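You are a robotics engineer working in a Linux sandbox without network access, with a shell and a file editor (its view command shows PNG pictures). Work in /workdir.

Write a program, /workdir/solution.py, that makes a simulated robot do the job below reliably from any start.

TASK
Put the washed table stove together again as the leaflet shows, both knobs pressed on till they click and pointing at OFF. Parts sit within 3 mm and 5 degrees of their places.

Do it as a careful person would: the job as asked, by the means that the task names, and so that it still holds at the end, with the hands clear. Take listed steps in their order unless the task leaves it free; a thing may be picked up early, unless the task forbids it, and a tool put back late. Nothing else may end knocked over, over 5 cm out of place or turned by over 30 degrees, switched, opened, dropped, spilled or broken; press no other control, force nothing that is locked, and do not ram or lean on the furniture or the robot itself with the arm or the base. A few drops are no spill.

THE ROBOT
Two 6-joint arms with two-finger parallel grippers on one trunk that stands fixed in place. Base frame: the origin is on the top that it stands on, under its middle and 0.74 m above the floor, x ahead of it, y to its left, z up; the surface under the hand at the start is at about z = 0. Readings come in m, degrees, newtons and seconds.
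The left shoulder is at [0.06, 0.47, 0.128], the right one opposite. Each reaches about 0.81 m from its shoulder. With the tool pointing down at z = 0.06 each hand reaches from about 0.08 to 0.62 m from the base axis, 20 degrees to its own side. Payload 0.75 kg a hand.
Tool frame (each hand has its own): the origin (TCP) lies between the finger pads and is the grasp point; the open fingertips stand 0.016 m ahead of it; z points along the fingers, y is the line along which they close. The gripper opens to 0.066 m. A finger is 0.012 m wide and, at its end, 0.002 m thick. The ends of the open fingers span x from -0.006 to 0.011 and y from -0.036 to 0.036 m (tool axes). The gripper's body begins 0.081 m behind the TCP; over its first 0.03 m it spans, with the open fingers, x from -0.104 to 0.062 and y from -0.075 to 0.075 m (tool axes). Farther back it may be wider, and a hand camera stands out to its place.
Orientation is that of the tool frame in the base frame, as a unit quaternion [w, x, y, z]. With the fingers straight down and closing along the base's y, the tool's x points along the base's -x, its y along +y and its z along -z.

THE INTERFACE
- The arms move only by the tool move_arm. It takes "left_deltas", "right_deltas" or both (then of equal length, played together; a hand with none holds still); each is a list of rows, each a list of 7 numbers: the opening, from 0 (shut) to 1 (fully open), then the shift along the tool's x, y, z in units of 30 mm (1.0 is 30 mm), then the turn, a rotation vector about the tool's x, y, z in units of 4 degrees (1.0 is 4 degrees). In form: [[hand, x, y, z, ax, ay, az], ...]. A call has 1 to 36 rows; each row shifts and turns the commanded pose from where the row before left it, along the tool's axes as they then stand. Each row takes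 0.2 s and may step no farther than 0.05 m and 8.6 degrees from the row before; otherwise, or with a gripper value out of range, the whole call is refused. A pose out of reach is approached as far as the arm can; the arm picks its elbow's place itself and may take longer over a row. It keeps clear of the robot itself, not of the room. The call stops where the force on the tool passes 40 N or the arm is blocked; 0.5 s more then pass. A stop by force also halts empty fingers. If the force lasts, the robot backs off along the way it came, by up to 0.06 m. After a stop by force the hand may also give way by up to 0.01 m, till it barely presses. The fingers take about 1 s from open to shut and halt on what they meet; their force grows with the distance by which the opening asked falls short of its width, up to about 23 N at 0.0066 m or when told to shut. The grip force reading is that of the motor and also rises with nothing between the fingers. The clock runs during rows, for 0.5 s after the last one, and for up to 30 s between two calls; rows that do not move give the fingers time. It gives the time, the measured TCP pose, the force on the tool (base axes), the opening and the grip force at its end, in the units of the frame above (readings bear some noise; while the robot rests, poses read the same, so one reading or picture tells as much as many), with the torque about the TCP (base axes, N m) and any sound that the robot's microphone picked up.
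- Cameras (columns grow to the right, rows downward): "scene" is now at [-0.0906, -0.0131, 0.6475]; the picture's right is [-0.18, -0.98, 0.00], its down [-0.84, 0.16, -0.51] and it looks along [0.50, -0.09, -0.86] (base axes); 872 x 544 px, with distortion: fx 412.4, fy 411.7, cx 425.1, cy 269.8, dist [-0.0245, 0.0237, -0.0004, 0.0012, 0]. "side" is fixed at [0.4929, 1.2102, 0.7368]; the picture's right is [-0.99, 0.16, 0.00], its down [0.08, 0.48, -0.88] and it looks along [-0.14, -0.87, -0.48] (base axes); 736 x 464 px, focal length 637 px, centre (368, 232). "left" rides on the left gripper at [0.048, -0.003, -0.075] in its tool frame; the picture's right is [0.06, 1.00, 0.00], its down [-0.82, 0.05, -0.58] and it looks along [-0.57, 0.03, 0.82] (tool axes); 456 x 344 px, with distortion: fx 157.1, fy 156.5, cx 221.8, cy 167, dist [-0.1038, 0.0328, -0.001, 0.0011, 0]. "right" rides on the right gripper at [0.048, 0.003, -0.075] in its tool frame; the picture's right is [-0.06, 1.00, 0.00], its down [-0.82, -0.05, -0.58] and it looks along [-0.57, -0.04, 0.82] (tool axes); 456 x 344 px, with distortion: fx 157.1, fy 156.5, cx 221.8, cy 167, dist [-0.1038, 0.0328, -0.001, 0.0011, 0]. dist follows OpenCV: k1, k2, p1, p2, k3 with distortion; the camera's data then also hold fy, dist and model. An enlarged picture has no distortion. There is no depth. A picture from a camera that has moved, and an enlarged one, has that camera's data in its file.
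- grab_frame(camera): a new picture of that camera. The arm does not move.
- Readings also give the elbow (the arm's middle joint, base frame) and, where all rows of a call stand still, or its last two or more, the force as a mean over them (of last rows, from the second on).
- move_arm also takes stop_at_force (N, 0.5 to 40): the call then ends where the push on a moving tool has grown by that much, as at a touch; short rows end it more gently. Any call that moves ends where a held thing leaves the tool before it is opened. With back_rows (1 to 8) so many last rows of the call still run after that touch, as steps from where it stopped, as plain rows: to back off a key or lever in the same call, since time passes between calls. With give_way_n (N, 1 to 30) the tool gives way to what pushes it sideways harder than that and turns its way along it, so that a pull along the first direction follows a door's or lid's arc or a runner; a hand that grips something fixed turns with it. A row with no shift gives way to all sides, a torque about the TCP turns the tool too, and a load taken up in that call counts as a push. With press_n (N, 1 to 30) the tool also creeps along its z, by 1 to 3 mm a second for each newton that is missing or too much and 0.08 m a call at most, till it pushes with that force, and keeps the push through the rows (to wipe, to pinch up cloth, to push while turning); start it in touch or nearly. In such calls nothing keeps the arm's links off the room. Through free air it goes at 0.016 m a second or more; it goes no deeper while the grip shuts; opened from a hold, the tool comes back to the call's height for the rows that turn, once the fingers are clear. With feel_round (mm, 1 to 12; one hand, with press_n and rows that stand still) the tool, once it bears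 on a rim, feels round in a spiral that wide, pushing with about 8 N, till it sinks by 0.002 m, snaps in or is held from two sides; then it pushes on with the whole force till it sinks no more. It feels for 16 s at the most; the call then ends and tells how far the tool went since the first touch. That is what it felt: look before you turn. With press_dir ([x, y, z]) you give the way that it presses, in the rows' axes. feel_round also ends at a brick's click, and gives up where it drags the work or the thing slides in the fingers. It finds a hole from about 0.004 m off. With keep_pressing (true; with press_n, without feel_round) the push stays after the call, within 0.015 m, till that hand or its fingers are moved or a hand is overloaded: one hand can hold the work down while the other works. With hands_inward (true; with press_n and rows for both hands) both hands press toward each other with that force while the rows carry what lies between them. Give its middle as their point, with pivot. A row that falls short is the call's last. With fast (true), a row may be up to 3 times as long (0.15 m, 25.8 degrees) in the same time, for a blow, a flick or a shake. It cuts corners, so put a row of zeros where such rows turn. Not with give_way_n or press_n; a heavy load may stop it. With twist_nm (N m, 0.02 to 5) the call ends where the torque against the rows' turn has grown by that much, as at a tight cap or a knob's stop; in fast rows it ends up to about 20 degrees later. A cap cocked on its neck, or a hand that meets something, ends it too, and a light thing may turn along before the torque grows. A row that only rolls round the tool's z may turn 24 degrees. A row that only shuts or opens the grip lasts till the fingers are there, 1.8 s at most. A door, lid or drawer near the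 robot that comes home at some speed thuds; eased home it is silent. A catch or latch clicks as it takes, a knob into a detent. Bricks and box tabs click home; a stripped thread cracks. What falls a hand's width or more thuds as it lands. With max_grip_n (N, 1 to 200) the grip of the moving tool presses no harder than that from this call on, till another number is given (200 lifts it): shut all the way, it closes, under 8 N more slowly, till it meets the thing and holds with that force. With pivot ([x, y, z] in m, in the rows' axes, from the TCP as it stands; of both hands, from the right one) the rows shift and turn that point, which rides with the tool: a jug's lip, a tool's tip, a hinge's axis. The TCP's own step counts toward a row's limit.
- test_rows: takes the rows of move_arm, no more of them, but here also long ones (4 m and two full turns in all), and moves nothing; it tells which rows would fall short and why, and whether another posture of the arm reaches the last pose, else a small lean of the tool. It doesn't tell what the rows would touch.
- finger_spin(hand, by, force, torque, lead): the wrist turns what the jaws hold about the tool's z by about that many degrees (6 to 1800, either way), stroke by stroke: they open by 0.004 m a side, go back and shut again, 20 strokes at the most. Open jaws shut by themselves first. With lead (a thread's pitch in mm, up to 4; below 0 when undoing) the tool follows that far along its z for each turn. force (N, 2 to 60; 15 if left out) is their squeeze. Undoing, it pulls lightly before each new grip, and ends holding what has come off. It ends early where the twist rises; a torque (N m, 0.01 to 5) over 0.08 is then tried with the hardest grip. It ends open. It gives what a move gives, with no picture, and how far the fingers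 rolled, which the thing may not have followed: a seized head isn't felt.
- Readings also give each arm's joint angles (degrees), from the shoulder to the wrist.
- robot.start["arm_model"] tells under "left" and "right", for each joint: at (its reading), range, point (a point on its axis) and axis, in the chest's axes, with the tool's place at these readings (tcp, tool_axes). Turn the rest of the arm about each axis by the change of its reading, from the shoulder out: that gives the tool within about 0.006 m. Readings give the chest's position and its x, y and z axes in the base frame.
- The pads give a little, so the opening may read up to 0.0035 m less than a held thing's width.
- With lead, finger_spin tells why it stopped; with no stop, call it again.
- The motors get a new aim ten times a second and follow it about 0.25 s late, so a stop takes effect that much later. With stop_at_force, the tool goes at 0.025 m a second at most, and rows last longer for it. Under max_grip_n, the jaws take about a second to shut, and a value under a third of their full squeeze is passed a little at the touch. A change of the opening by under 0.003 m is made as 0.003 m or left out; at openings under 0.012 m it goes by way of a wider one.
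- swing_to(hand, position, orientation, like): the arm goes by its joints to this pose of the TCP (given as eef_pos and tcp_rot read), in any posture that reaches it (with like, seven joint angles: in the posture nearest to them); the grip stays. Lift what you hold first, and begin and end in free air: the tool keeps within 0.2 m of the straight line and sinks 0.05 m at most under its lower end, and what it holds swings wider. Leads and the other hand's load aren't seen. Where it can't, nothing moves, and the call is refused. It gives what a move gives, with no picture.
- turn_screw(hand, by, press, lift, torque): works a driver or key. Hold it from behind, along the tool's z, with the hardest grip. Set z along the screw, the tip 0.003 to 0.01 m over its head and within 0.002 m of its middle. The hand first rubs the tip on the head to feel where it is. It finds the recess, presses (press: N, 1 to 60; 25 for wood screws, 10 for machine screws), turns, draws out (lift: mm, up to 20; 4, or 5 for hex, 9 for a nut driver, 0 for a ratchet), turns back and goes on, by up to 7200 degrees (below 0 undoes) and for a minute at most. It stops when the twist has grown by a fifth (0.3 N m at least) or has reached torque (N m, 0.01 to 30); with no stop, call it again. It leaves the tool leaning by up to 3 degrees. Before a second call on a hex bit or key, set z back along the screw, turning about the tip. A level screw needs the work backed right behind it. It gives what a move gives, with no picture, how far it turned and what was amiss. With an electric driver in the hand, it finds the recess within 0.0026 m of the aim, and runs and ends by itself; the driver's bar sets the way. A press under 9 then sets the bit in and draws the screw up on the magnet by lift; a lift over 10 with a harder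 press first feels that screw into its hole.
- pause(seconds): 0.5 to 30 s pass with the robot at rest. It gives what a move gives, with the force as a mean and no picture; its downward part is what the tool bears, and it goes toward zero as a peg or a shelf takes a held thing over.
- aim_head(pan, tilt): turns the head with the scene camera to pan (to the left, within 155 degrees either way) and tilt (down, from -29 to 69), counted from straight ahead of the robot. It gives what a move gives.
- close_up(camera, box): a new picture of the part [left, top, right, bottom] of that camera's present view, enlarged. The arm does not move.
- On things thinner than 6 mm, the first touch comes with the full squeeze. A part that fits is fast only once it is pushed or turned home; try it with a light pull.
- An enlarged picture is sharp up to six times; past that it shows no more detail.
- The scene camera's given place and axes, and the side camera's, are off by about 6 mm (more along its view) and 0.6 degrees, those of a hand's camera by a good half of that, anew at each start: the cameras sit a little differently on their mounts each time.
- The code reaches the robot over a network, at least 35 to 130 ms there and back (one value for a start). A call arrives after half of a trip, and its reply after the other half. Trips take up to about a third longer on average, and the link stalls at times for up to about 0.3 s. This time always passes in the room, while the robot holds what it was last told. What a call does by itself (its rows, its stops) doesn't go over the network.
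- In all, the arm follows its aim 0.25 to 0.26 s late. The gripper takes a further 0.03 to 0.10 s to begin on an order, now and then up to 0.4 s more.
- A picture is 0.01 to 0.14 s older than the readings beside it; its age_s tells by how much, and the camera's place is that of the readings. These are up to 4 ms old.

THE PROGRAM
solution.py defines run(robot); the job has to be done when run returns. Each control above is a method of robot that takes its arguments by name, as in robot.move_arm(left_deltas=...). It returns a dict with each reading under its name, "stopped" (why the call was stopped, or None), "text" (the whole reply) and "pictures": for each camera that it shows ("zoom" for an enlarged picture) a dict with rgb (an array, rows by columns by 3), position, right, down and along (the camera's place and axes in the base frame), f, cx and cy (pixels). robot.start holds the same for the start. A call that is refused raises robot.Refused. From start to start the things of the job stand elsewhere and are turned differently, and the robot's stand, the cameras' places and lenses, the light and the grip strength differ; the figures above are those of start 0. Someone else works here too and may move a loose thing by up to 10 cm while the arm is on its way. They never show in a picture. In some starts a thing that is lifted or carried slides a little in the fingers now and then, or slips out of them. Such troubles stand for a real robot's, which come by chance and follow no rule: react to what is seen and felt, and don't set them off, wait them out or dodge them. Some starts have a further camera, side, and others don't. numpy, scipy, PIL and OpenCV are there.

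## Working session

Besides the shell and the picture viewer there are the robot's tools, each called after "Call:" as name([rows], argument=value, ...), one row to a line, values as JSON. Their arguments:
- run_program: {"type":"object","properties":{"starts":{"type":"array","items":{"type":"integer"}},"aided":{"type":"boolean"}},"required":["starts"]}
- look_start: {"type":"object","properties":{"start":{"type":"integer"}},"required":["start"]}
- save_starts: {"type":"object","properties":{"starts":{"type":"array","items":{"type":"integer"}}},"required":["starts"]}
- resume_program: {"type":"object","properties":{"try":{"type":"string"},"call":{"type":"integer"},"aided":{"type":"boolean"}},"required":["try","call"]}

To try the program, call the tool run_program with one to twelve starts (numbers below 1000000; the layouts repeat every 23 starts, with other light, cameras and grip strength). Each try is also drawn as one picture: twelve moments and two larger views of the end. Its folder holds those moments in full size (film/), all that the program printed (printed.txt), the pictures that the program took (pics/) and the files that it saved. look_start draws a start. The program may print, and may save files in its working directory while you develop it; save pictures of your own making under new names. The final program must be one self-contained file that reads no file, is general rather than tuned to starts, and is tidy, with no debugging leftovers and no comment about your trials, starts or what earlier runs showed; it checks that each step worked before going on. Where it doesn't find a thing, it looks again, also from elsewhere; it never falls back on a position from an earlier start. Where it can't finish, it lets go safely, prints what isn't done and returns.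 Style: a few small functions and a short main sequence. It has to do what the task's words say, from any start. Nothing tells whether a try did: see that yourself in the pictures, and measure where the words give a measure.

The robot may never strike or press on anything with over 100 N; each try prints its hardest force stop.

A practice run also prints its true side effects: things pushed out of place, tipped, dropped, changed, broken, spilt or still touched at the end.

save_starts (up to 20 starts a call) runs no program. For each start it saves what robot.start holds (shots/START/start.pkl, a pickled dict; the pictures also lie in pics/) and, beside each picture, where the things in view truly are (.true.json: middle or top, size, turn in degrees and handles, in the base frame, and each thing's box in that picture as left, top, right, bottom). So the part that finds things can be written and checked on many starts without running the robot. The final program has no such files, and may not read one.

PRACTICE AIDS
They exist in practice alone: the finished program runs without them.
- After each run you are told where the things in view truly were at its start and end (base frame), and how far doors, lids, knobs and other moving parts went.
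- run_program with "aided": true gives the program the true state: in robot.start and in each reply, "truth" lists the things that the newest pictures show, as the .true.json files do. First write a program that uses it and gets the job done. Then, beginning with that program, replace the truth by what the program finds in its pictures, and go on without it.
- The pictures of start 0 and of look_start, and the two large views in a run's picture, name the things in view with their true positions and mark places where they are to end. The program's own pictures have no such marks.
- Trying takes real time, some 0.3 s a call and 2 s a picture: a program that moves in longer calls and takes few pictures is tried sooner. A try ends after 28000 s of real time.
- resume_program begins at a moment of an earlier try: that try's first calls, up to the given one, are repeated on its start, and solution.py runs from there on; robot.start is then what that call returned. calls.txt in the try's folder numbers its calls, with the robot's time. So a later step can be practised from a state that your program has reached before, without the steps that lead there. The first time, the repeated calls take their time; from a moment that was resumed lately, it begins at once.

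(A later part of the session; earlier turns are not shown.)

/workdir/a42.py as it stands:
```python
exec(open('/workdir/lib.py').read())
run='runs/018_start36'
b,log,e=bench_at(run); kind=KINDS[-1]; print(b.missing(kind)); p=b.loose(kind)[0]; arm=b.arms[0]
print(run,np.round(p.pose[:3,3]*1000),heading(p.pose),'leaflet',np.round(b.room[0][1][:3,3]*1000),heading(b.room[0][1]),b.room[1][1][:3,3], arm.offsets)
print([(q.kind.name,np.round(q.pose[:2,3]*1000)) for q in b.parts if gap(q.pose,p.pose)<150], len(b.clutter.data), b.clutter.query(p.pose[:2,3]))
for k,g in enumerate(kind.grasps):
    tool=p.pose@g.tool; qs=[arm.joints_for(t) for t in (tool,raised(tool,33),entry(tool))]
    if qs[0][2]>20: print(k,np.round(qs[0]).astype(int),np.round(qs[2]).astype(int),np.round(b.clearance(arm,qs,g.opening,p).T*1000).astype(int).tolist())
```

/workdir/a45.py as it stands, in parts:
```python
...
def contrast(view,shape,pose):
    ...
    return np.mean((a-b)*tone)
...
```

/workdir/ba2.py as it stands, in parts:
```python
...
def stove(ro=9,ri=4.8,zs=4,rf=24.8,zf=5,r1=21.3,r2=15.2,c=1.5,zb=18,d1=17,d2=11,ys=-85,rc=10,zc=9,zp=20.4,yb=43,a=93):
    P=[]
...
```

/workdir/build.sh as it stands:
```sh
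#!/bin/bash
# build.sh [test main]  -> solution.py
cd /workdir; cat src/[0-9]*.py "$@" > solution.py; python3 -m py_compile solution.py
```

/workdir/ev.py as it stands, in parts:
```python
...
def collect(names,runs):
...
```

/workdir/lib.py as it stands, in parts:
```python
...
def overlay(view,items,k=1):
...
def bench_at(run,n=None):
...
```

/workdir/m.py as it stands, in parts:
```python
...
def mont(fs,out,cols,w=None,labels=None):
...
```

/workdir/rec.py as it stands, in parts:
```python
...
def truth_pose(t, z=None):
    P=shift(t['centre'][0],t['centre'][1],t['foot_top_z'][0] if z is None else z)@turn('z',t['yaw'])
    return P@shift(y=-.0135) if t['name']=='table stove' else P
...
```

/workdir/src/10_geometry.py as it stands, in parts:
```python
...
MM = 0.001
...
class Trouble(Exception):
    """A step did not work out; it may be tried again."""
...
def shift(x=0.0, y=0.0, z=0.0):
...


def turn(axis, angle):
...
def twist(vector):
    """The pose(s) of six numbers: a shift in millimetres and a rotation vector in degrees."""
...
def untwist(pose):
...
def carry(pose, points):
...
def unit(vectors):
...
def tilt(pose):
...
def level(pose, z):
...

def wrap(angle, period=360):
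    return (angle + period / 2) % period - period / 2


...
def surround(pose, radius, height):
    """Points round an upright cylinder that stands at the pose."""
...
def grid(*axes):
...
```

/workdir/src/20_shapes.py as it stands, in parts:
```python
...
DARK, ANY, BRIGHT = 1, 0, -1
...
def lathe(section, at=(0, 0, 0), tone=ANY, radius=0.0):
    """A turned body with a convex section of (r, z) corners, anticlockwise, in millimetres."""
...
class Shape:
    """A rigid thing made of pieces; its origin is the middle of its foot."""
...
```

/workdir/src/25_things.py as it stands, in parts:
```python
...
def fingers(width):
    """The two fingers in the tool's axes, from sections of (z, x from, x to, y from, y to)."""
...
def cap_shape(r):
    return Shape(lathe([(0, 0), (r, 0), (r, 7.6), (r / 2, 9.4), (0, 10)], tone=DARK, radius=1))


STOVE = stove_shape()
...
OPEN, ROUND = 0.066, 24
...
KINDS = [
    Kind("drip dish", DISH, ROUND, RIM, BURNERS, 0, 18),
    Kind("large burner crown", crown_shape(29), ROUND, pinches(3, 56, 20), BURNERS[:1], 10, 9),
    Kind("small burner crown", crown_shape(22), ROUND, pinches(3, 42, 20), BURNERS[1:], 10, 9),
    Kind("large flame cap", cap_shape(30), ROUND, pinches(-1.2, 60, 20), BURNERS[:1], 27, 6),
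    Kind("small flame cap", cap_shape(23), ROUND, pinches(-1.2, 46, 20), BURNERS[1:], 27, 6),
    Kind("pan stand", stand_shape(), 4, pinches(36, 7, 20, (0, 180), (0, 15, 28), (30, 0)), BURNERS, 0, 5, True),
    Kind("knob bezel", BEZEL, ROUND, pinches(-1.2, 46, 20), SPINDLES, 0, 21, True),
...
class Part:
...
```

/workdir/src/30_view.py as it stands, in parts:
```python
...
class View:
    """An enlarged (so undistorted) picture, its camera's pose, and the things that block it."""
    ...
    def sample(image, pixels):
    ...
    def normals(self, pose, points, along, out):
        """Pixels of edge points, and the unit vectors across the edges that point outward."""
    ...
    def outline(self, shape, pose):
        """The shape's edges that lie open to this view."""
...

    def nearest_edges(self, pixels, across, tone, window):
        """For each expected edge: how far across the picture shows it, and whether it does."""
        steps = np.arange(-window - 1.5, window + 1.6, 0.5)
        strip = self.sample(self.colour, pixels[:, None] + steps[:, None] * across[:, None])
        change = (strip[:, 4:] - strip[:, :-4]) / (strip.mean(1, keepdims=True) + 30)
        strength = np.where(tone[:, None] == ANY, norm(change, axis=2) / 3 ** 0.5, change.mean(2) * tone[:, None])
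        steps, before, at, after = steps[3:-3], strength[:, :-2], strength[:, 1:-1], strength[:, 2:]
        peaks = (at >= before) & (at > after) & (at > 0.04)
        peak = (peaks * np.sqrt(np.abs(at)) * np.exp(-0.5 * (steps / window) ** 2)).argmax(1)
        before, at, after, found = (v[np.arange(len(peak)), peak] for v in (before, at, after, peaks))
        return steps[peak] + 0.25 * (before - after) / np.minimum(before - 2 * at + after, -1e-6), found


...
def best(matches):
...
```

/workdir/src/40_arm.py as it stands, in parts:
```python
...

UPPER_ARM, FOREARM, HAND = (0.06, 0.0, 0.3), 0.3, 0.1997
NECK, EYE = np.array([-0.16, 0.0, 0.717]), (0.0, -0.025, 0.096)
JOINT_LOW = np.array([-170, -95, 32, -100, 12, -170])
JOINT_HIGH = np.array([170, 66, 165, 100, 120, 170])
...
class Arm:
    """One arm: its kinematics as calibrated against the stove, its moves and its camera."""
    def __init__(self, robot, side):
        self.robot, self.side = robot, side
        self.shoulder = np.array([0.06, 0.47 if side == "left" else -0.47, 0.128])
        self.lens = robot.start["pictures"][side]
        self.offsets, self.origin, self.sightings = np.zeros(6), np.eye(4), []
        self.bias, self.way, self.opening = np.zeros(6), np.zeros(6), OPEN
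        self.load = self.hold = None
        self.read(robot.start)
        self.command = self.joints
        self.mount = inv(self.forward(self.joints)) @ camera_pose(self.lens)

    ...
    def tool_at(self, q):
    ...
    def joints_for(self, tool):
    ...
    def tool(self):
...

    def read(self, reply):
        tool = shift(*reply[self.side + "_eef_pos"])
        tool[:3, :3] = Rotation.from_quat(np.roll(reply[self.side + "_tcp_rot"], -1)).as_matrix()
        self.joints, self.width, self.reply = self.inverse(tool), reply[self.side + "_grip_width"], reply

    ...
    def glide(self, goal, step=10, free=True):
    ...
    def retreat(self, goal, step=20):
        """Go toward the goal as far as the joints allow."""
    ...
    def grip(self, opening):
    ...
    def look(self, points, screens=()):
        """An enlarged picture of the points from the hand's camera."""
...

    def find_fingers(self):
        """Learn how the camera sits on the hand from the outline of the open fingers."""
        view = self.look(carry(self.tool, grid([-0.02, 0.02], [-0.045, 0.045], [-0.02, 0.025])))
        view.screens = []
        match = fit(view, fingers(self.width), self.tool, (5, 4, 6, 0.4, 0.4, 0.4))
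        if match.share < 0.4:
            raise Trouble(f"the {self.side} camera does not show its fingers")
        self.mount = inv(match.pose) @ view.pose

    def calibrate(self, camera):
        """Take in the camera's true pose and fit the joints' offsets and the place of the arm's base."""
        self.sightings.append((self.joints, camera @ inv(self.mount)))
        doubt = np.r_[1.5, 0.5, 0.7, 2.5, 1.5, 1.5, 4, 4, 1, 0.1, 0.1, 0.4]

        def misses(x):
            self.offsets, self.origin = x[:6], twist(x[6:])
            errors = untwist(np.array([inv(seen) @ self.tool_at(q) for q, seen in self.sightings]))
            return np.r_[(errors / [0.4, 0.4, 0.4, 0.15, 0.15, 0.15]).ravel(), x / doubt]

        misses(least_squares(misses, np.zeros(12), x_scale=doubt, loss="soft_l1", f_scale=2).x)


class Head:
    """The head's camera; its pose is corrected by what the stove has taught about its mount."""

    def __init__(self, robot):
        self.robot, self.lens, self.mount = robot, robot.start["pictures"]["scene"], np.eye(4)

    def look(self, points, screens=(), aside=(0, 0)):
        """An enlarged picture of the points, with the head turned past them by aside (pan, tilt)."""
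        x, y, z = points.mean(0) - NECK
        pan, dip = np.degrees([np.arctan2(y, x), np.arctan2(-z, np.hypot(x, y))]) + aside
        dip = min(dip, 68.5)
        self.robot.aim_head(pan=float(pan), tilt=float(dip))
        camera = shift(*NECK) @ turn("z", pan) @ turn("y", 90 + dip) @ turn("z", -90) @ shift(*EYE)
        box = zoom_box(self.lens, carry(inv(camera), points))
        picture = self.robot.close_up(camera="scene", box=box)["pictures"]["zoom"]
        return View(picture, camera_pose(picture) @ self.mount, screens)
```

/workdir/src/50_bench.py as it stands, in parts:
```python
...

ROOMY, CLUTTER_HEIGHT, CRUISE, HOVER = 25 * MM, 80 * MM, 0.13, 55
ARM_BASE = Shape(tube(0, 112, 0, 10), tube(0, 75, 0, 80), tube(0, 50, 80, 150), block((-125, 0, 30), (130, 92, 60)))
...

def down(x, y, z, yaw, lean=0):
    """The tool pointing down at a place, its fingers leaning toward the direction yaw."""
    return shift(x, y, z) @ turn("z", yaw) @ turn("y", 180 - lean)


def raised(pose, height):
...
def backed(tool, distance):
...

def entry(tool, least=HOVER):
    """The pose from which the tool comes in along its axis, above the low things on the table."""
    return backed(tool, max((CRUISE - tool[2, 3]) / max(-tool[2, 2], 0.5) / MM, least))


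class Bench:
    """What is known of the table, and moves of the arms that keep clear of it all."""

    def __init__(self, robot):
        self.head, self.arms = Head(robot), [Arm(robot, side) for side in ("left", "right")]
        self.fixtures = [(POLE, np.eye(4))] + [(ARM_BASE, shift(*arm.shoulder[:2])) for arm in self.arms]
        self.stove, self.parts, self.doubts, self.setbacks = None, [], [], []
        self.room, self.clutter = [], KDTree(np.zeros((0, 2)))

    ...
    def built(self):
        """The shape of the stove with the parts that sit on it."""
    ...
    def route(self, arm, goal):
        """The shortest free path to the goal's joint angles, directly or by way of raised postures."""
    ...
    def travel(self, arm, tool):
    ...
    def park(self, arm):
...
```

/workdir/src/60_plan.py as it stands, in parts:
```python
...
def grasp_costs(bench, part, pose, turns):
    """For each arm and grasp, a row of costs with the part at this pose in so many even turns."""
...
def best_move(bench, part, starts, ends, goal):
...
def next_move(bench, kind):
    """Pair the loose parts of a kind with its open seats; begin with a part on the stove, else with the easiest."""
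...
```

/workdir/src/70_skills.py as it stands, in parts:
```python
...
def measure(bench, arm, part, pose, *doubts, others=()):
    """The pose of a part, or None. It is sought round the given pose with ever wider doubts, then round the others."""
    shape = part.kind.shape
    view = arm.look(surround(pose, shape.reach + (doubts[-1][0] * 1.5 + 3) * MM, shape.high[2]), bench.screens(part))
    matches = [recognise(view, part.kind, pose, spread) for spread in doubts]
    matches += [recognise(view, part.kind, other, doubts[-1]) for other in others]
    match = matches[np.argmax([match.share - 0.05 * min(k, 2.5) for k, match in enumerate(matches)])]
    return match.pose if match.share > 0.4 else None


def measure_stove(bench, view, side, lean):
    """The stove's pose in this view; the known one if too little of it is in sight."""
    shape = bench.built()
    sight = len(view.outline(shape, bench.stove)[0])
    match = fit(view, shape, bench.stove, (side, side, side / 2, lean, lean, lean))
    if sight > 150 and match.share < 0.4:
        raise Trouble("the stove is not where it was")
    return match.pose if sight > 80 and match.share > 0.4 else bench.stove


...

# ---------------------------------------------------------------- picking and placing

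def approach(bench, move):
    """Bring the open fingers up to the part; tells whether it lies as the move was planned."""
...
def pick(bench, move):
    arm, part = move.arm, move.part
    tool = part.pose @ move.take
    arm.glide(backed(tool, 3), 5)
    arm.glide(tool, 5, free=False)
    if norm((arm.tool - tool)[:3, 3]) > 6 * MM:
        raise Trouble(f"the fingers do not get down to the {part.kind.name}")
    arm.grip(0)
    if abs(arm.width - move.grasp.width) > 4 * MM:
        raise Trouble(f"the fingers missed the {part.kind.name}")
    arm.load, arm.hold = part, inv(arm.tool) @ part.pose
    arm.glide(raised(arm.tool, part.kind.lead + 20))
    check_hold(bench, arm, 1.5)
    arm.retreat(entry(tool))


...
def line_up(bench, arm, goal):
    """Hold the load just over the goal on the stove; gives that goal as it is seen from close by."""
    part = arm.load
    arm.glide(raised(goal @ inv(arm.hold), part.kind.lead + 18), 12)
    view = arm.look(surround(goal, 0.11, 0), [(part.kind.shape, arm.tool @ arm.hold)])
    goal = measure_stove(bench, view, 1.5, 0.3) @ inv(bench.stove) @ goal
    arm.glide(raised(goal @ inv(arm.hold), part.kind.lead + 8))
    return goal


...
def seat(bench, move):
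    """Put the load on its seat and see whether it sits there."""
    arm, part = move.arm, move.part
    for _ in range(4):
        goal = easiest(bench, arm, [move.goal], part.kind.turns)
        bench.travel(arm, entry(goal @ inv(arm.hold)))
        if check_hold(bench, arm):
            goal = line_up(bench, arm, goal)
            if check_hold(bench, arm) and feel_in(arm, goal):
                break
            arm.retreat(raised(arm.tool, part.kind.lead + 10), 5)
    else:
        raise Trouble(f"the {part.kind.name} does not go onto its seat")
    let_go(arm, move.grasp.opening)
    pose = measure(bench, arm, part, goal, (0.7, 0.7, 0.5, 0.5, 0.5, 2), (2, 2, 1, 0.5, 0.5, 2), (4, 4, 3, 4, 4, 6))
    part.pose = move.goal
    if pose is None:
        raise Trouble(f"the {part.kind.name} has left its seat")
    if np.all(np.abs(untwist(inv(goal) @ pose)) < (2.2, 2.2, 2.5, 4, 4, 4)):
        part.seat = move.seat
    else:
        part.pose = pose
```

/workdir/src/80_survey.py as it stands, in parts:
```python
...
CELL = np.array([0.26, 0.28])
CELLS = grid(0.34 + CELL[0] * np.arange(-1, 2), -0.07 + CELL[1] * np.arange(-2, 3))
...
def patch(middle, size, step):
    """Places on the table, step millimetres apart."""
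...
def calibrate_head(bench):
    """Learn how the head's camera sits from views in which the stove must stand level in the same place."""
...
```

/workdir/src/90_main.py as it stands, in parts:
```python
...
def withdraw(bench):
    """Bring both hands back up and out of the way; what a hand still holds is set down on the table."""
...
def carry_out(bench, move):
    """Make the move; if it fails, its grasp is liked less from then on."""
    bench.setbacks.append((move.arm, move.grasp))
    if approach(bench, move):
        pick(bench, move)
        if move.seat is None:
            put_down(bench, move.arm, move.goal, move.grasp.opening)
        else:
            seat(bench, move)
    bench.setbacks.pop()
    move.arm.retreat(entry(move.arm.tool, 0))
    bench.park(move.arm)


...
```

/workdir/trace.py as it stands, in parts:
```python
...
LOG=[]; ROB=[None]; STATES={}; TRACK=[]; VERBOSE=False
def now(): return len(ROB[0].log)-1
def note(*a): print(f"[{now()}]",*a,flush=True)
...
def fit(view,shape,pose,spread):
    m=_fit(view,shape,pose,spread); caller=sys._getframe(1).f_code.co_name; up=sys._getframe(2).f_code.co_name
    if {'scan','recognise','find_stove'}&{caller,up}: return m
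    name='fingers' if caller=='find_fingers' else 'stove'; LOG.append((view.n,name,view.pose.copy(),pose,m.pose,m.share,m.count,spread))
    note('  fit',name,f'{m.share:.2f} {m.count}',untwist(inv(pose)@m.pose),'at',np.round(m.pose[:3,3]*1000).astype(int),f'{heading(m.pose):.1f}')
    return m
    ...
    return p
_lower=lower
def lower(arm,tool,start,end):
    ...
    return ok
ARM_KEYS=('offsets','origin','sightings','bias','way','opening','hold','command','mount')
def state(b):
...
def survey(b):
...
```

```bash
cd /workdir && cat > a48.py <<'EOF'
exec(open('/workdir/ev.py').read())
D=collect(['large flame cap','small flame cap'],['runs/018_start48','runs/018_start49','runs/018_start35'])
def body(r,rad=1): return lathe([(0, 0), (r, 0), (r, 7.6), (r / 2, 9.4), (0, 10)], tone=DARK, radius=rad)
ims=[];lab=[]
for d in D:
    if (d['run'][14:],d['n']) in [('48',682),('48',710),('49',395),('35',322),('35',266),('48',695)]:
        r=30 if 'large' in d['name'] else 23; sh=Shape(body(r),lathe([(0,5),(r-.1,7),(0,7.1)],tone=DARK))
        v=View(d['pic'],d['cam'],[(fingers(d['w']),d['tool'])]); v.rgb=np.uint8(255*(d['pic']['rgb']/255)**0.6)
        ms=[fit(v,sh,p,s) for p,s in d['G']]; print(d['n'],d['t']['tilt'],[(round(m.share,2),round(tilt(m.pose),1)) for m in ms])
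        ims.append(overlay(v,[(sh,best(ms).pose)],1)); lab.append(d['n'])
mont(ims,'v/a.png',3,700,lab)
EOF
python3 a48.py | sed 's/np.float64//g'
```

```text
682 3 [(0.73, (0.1)), (0.72, (0.1)), (0.72, (0.2)), (0.54, (7.1)), (0.79, (3.6)), (0.72, (0.0)), (0.73, (0.5))]
695 0 [(0.67, (3.9)), (0.71, (2.7))]
710 4 [(0.71, (0.1)), (0.73, (0.3)), (0.73, (3.6)), (0.5, (7.5)), (0.5, (7.0)), (0.76, (3.2)), (0.4, (11.5))]
395 3 [(0.85, (0.2)), (0.89, (0.4)), (0.92, (2.4)), (0.94, (23.1)), (0.92, (3.4)), (0.9, (1.9)), (0.92, (1.4))]
266 6 [(0.32, (0.1)), (0.26, (1.7)), (0.46, (4.5)), (0.25, (17.5)), (0.41, (4.6)), (0.47, (4.4)), (0.19, (11.4))]
322 4 [(0.57, (0.3)), (0.57, (0.2)), (0.58, (1.7)), (0.43, (9.8)), (0.61, (7.0)), (0.51, (6.0)), (0.44, (9.8))]
```

View /workdir/v/a.png

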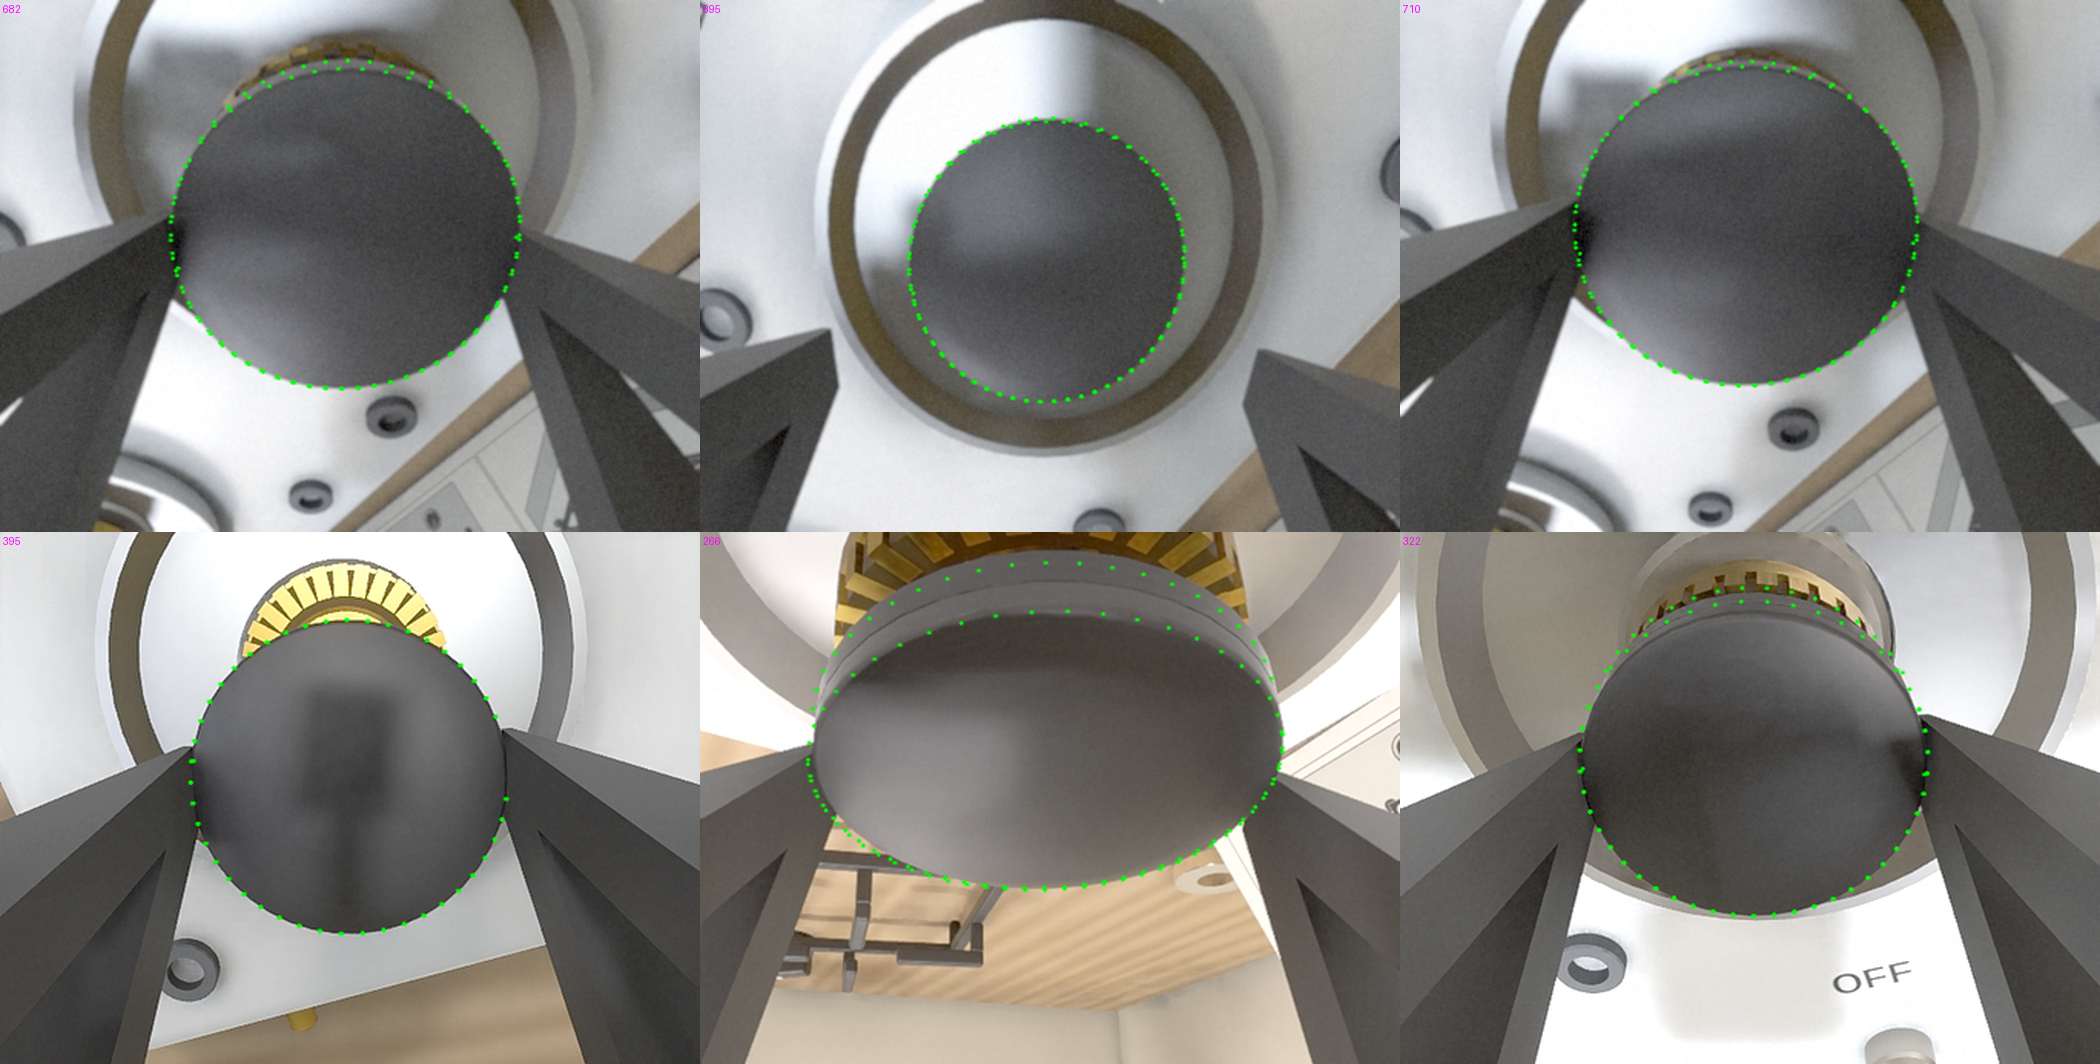

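```bash
cd /workdir && python3 - <<'EOF'
def sub(f,a,b,n=1):
    s=open(f).read(); assert s.count(a)==n,(f,a,s.count(a)); open(f,'w').write(s.replace(a,b))
sub('src/25_things.py','''(r / 2, 9.4), (0, 10)], tone=DARK, radius=1))''','''(r / 2, 9.4), (0, 10)], tone=DARK, radius=1),
                 lathe([(0, 5), (r - 0.1, 7), (0, 7.1)], tone=DARK))''')
f='src/30_view.py'
sub(f,'''    def nearest_edges(self''','''    def contrast(self, shape, pose):
        """How much darker the shape is than its surroundings, along its outline."""
        pixels, across = self.normals(pose, *self.outline(shape, pose)[:3])
        outside, inside = np.log(self.sample(self.colour, np.array([pixels + 2 * across, pixels - 2 * across])) + 30)
        return np.mean(outside - inside)

    def nearest_edges(self''')
f='src/40_arm.py'
sub(f,"UPPER_ARM, FOREARM, HAND = (0.06, 0.0, 0.3), 0.3, 0.1997","UPPER_ARM, FOREARM, HAND, STRETCH = (0.06, 0.0, 0.3), 0.3, 0.1997, 0.588")
sub(f,"JOINT_LOW = np.array([-170, -95, 32,","JOINT_LOW = np.array([-170, -95, 27,")
sub(f,"self.offsets, self.origin, self.sightings = np.zeros(6), np.eye(4), []","self.offsets, self.origin = np.zeros(6), np.eye(4)")
s=open(f).read(); i=s.index('    def find_fingers'); j=s.index('class Head')
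s=s[:i]+'''    def find_fingers(self):
        """Guesses of how the camera sits on the hand, each with the contrast of the open fingers' outline."""
        view = self.look(carry(self.tool, grid([-0.02, 0.02], [-0.045, 0.045], [-0.02, 0.025])))
        shape, view.screens = fingers(self.width), []
        poses = [fit(view, shape, self.tool @ shift(*offset * MM), (4, 3, 4, 0.4, 0.4, 0.4)).pose
                 for offset in grid([0], (-4, 0, 4), (-6, 0, 6))]
        return [(view.contrast(shape, pose), inv(pose) @ view.pose) for pose in poses]

    def calibrate(self, sightings):
        """Fit the joints' offsets and the place of the arm's base to pairs of joint angles and true camera poses."""
        doubt = np.r_[1.5, 0.5, 0.7, 2.5, 1.5, 1.5, 4, 4, 1, 0.1, 0.1, 0.4]

        def misses(x):
            self.offsets, self.origin = x[:6], twist(x[6:])
            errors = untwist(np.array([self.mount @ inv(camera) @ self.tool_at(q) for q, camera in sightings]))
            return np.r_[(errors / [0.4, 0.4, 0.4, 0.15, 0.15, 0.15]).ravel(), x / doubt]

        misses(least_squares(misses, np.zeros(12), x_scale=doubt, loss="soft_l1", f_scale=2).x)


'''+s[j:]
s=s.replace('''    def read(self, reply):''','''    def entry(self, tool, least=HOVER):
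        """The pose from which the tool comes in along its axis, above the low things and within reach."""
        pose = backed(tool, max((CRUISE - tool[2, 3]) / max(-tool[2, 2], 0.5) / MM, least))
        wrist = pose[:3, 3] - HAND * pose[:3, 2] - carry(self.origin, self.shoulder)[0]
        return shift(*unit(wrist) * min(STRETCH - norm(wrist), 0)) @ pose

    def read(self, reply):''')
s=s.replace("NECK, EYE =","CRUISE, HOVER = 0.13, 55\nNECK, EYE =")
open(f,'w').write(s)
f='src/50_bench.py'
s=open(f).read(); i=s.index('def down('); j=s.index('def entry('); k=s.index('class Bench')
moved=s[i:j]; s=s[:i]+s[k:]
s=s.replace("ROOMY, CLUTTER_HEIGHT, CRUISE, HOVER = 25 * MM, 80 * MM, 0.13, 55","ROOMY, CLUTTER_HEIGHT = 25 * MM, 80 * MM")
open(f,'w').write(s)
sub('src/10_geometry.py','def wrap(angle',moved+'def wrap(angle')
import re
for f in ('src/60_plan.py','src/70_skills.py','src/90_main.py'):
    s=open(f).read(); s=s.replace('entry(move.arm.tool, 0)','move.arm.ENTRY(move.arm.tool, 0)'); s=re.sub(r'(?<![\w.])entry\(','arm.entry(',s).replace('ENTRY','entry'); open(f,'w').write(s)
f='src/70_skills.py'
s=open(f).read(); i=s.index('def measure_stove'); j=s.index('# ---------------------------------------------------------------- picking')
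s=s[:i]+'''def measure_stove(bench, view):
    """The stove's pose in this view; the known one if too little of it is in sight."""
    shape = bench.built()
    sight = len(view.outline(shape, bench.stove)[0])
    match = fit(view, shape, bench.stove, (1.5, 1.5, 0.75, 0.3, 0.3, 0.3))
    if sight > 150 and match.share < 0.4:
        raise Trouble("the stove is not where it was")
    return match.pose if sight > 80 and match.share > 0.4 else bench.stove


def calibrate(bench, arm):
    """Learn the true pose of the arm and of its camera from a few views of the stove and the fingers over it."""
    way, mounts, sightings = bench.stove[:2, 3] - arm.shoulder[:2], [], []
    bearing = np.degrees(np.arctan2(way[1], way[0]))
    for reach, z, roll, lean in ((0.40, 0.21, 0, 0), (0.48, 0.18, 70, 0), (0.50, 0.19, -50, 15)):
        place = arm.shoulder[:2] + unit(way) * min(reach, norm(way) - 0.02)
        bench.travel(arm, down(*place, z, bearing, lean) @ turn("z", roll))
        mounts += arm.find_fingers()
        arm.mount = max(mounts, key=lambda guess: guess[0])[1]
        view = arm.look(carry(bench.stove, STOVE.edges[::20, :3]))
        guesses = view.pose @ twist(grid([0], [0], [0], *[(-4, 0, 4)] * 3)) @ inv(view.pose) @ bench.stove
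        match = best([fit(view, STOVE, guess, (6, 6, 4, 2, 2, 2)) for guess in guesses])
        if match.share > 0.55:
            sightings.append((arm.joints, bench.stove @ inv(match.pose) @ view.pose))
            arm.calibrate(sightings)
    bench.park(arm)
    if len(sightings) < 2:
        raise Trouble(f"the {arm.side} camera does not show the stove")


'''+s[j:]
s=s.replace("measure_stove(bench, view, 1.5, 0.3)","measure_stove(bench, view)")
s=s.replace("< (2.2, 2.2, 2.5, 4, 4, 4)","< (3, 3, 2.5, 4.5, 4.5, 4)")
s=s.replace("return match.pose if match.share > 0.4 else None","return match.pose if match.share > (0.25 if part is arm.load else 0.35) else None")
s=s.replace('''    arm.load, arm.hold = part, inv(arm.tool) @ part.pose
''','''    arm.load, arm.hold = part, inv(arm.tool) @ part.pose
    arm.hold[1, 3] = inv(move.take)[1, 3]
''')
open(f,'w').write(s)
sub('trace.py',"ARM_KEYS=('offsets','origin','sightings','bias'","ARM_KEYS=('offsets','origin','bias'")
sub('trace.py',"    if {'scan','recognise','find_stove'}&{caller,up}: return m","    if {'scan','recognise','find_stove','find_fingers','calibrate'}&{caller,up}: return m")
sub('trace.py',"_lower=lower",'''_ff=Arm.find_fingers; _cal=Arm.calibrate
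def ff(self):
    g=_ff(self); c,m=max(g,key=lambda g:g[0]); LOG.append((now(),'fingers',self.tool@self.mount,self.tool,self.tool@self.mount@inv(m),c,0,None))
    note('  fingers',f'{c:.2f}',untwist(self.mount@inv(m))); return g
def cal(self,S):
    _cal(self,S); note('  calib',self.side,len(S),self.offsets,untwist(self.origin),'res',np.abs(untwist(np.array([self.mount@inv(c)@self.tool_at(q) for q,c in S]))).max(0))
Arm.find_fingers=ff; Arm.calibrate=cal
_lower=lower''')
EOF
grep -n "entry(" src/*.py | cut -c1-170; ./build.sh rec.py trace.py; python3 a42.py | head -3; python3 - <<'EOF'
exec(open('/workdir/lib.py').read())
b,log,e=bench_at('runs/018_start36'); m=next_move(b,KINDS[-1]); print(m.cost,m.seat,KINDS[-1].grasps.index(m.grasp),m.goal[:3,3])
m.arm.joints=m.arm.joints_for(down(0.3,0.41,0.36,0)); m.arm.opening=m.arm.width=m.grasp.opening
print(len(b.route(m.arm,m.arm.joints_for(m.arm.entry(m.part.pose@m.take)))))
EOF
```

```text
src/40_arm.py:71:    def entry(self, tool, least=HOVER):
src/60_plan.py:23:        rows = [(tool, raised(tool, part.kind.lead + 20), arm.entry(tool)) for tool in tools]
src/60_plan.py:78:    rows = [(raised(tool, 3), raised(tool, arm.load.kind.lead + 20), arm.entry(tool)) for tool in tools]
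src/70_skills.py:62:    bench.travel(arm, arm.entry(planned @ move.take))
src/70_skills.py:90:    arm.retreat(arm.entry(tool))
src/70_skills.py:155:    bench.travel(arm, arm.entry(goal @ inv(arm.hold)))
src/70_skills.py:167:        bench.travel(arm, arm.entry(goal @ inv(arm.hold)))
src/90_main.py:11:            arm.retreat(arm.entry(arm.tool), 10)
src/90_main.py:29:    move.arm.retreat(move.arm.entry(move.arm.tool, 0))
0
runs/018_start36 [615.0 261.0  -0.0] 169.93515608339544 leaflet [ 609.0    8.0    0.0] -91.14543890432984 [ 0.8 -0.6  0.0] [ 1.2 -0.2  0.1 -4.7 -0.8  1.2]
[('stove knob', array([ 615.0,  261.0]))] 1705 (0.2849958780228829, np.int64(1400))
6.0498081009931575 0 14 [ 0.2  0.0  0.1]
14Traceback (most recent call last):
  File "/workdir/a42.py", line 7, in <module>
    tool=p.pose@g.tool; qs=[arm.joints_for(t) for t in (tool,raised(tool,33),entry(tool))]
                                                                             ^^^^^
NameError: name 'entry' is not defined
```

```bash
cd /workdir && cat > t9.py <<'EOF'
def main(robot):
    bench=Bench(robot); withdraw(bench); calibrate_head(bench); survey(bench)
    for arm in bench.arms: calibrate(bench,arm)
    STATES[now()]=state(bench); rng=np.random.default_rng(int(abs(bench.stove[0,3])*1e6)); out=[]
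    order=sorted(bench.parts,key=lambda p:p.kind.shape.reach)
    for part in order:
      if part.kind.name=='pan stand' and rng.random()<0.6: continue
      for attempt in range(2):
        try:
            costs=grasp_costs(bench,part,part.pose,part.kind.turns); move=best_move(bench,part,costs,costs*0,part.pose); arm=move.arm
            if move.cost>4: break
            if not approach(bench,move): raise Trouble('moved')
            pick(bench,move); lean=rng.uniform(10,55)*rng.choice([-1,1]); h=rng.uniform(60,130)
            tools=[raised(part.pose@inv(arm.hold),h-part.pose[2,3]/MM)@turn('y',s*lean) for s in (1,-1)]
            c=bench.costs(arm,[[t] for t in tools],OPEN,part)
            if c.min()<np.inf: bench.travel(arm,tools[c.argmin()])
            where=(arm.tool@arm.hold)[:3,3]; tl=tilt(arm.tool@arm.hold)
            arm.grip(OPEN); arm.load=None; arm.retreat(raised(arm.tool,30)); bench.parts.remove(part); bench.park(arm)
            bench.head.look(patch(where[:2],(0.4,0.4),40))
            T=[t for t in robot.truth if t['name']==part.kind.name and all(norm(t['centre'][:2]-p.pose[:2,3])>0.01 for p in bench.parts if p.kind is part.kind)]
            if not T: note('DROP',part.kind.name,'lost'); break
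            t=min(T,key=lambda t:norm(t['centre'][:2]-where[:2]))
            note('DROP',part.kind.name,f'h {where[2]*1000:.0f} tilt {tl:.0f} ->',t['tilt'],'moved',round(norm(t['centre'][:2]-where[:2])*1000),'z',t['centre'][2],t['foot_top_z'])
            part.pose=shift(*t['centre'][:2],t['foot_top_z'][0])@turn('z',t['yaw']); bench.parts.append(part)
            if t['tilt']<10 and t['foot_top_z'][0]<0.003 and part.kind.shape.reach<0.04: continue
            if t['tilt']<10: break
            rec=dict(name=part.kind.name,t=t,head=[],hand=[]); out.append(rec)
            cell=CELLS[norm(CELLS-t['centre'][:2],axis=1).argmin()]
            for pts in (patch(cell,CELL+0.24,40),surround(part.pose,part.kind.shape.reach+0.02,0.02)):
                v=bench.head.look(pts); rec['head'].append((now(),v.pose))
            fake=Part(KINDS[1],level(part.pose,part.pose[2,3]+0.015)); bench.parts.remove(part)
            costs=grasp_costs(bench,fake,fake.pose,ROUND); move=best_move(bench,fake,costs,costs*0,fake.pose); arm=move.arm; bench.parts.append(part)
            if move.cost<6:
                tool=fake.pose@move.take; bench.travel(arm,arm.entry(tool))
                for d in (None,25):
                    if d: arm.glide(backed(tool,d),12)
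                    v=arm.look(surround(part.pose,part.kind.shape.reach+0.015,0.025)); rec['hand'].append((now(),v.pose,arm.tool,arm.width))
                arm.retreat(arm.entry(tool)); bench.park(arm)
            break
        except Trouble as e:
            note('skip',part.kind.name,e)
            if part in bench.parts and any(a.load is part for a in bench.arms): pass
            try: withdraw(bench)
            except Trouble: return
            break
        finally: pickle.dump(out,open('drops.pkl','wb'))
EOF
./build.sh rec.py trace.py t9.py
```

```text
(no output)
```

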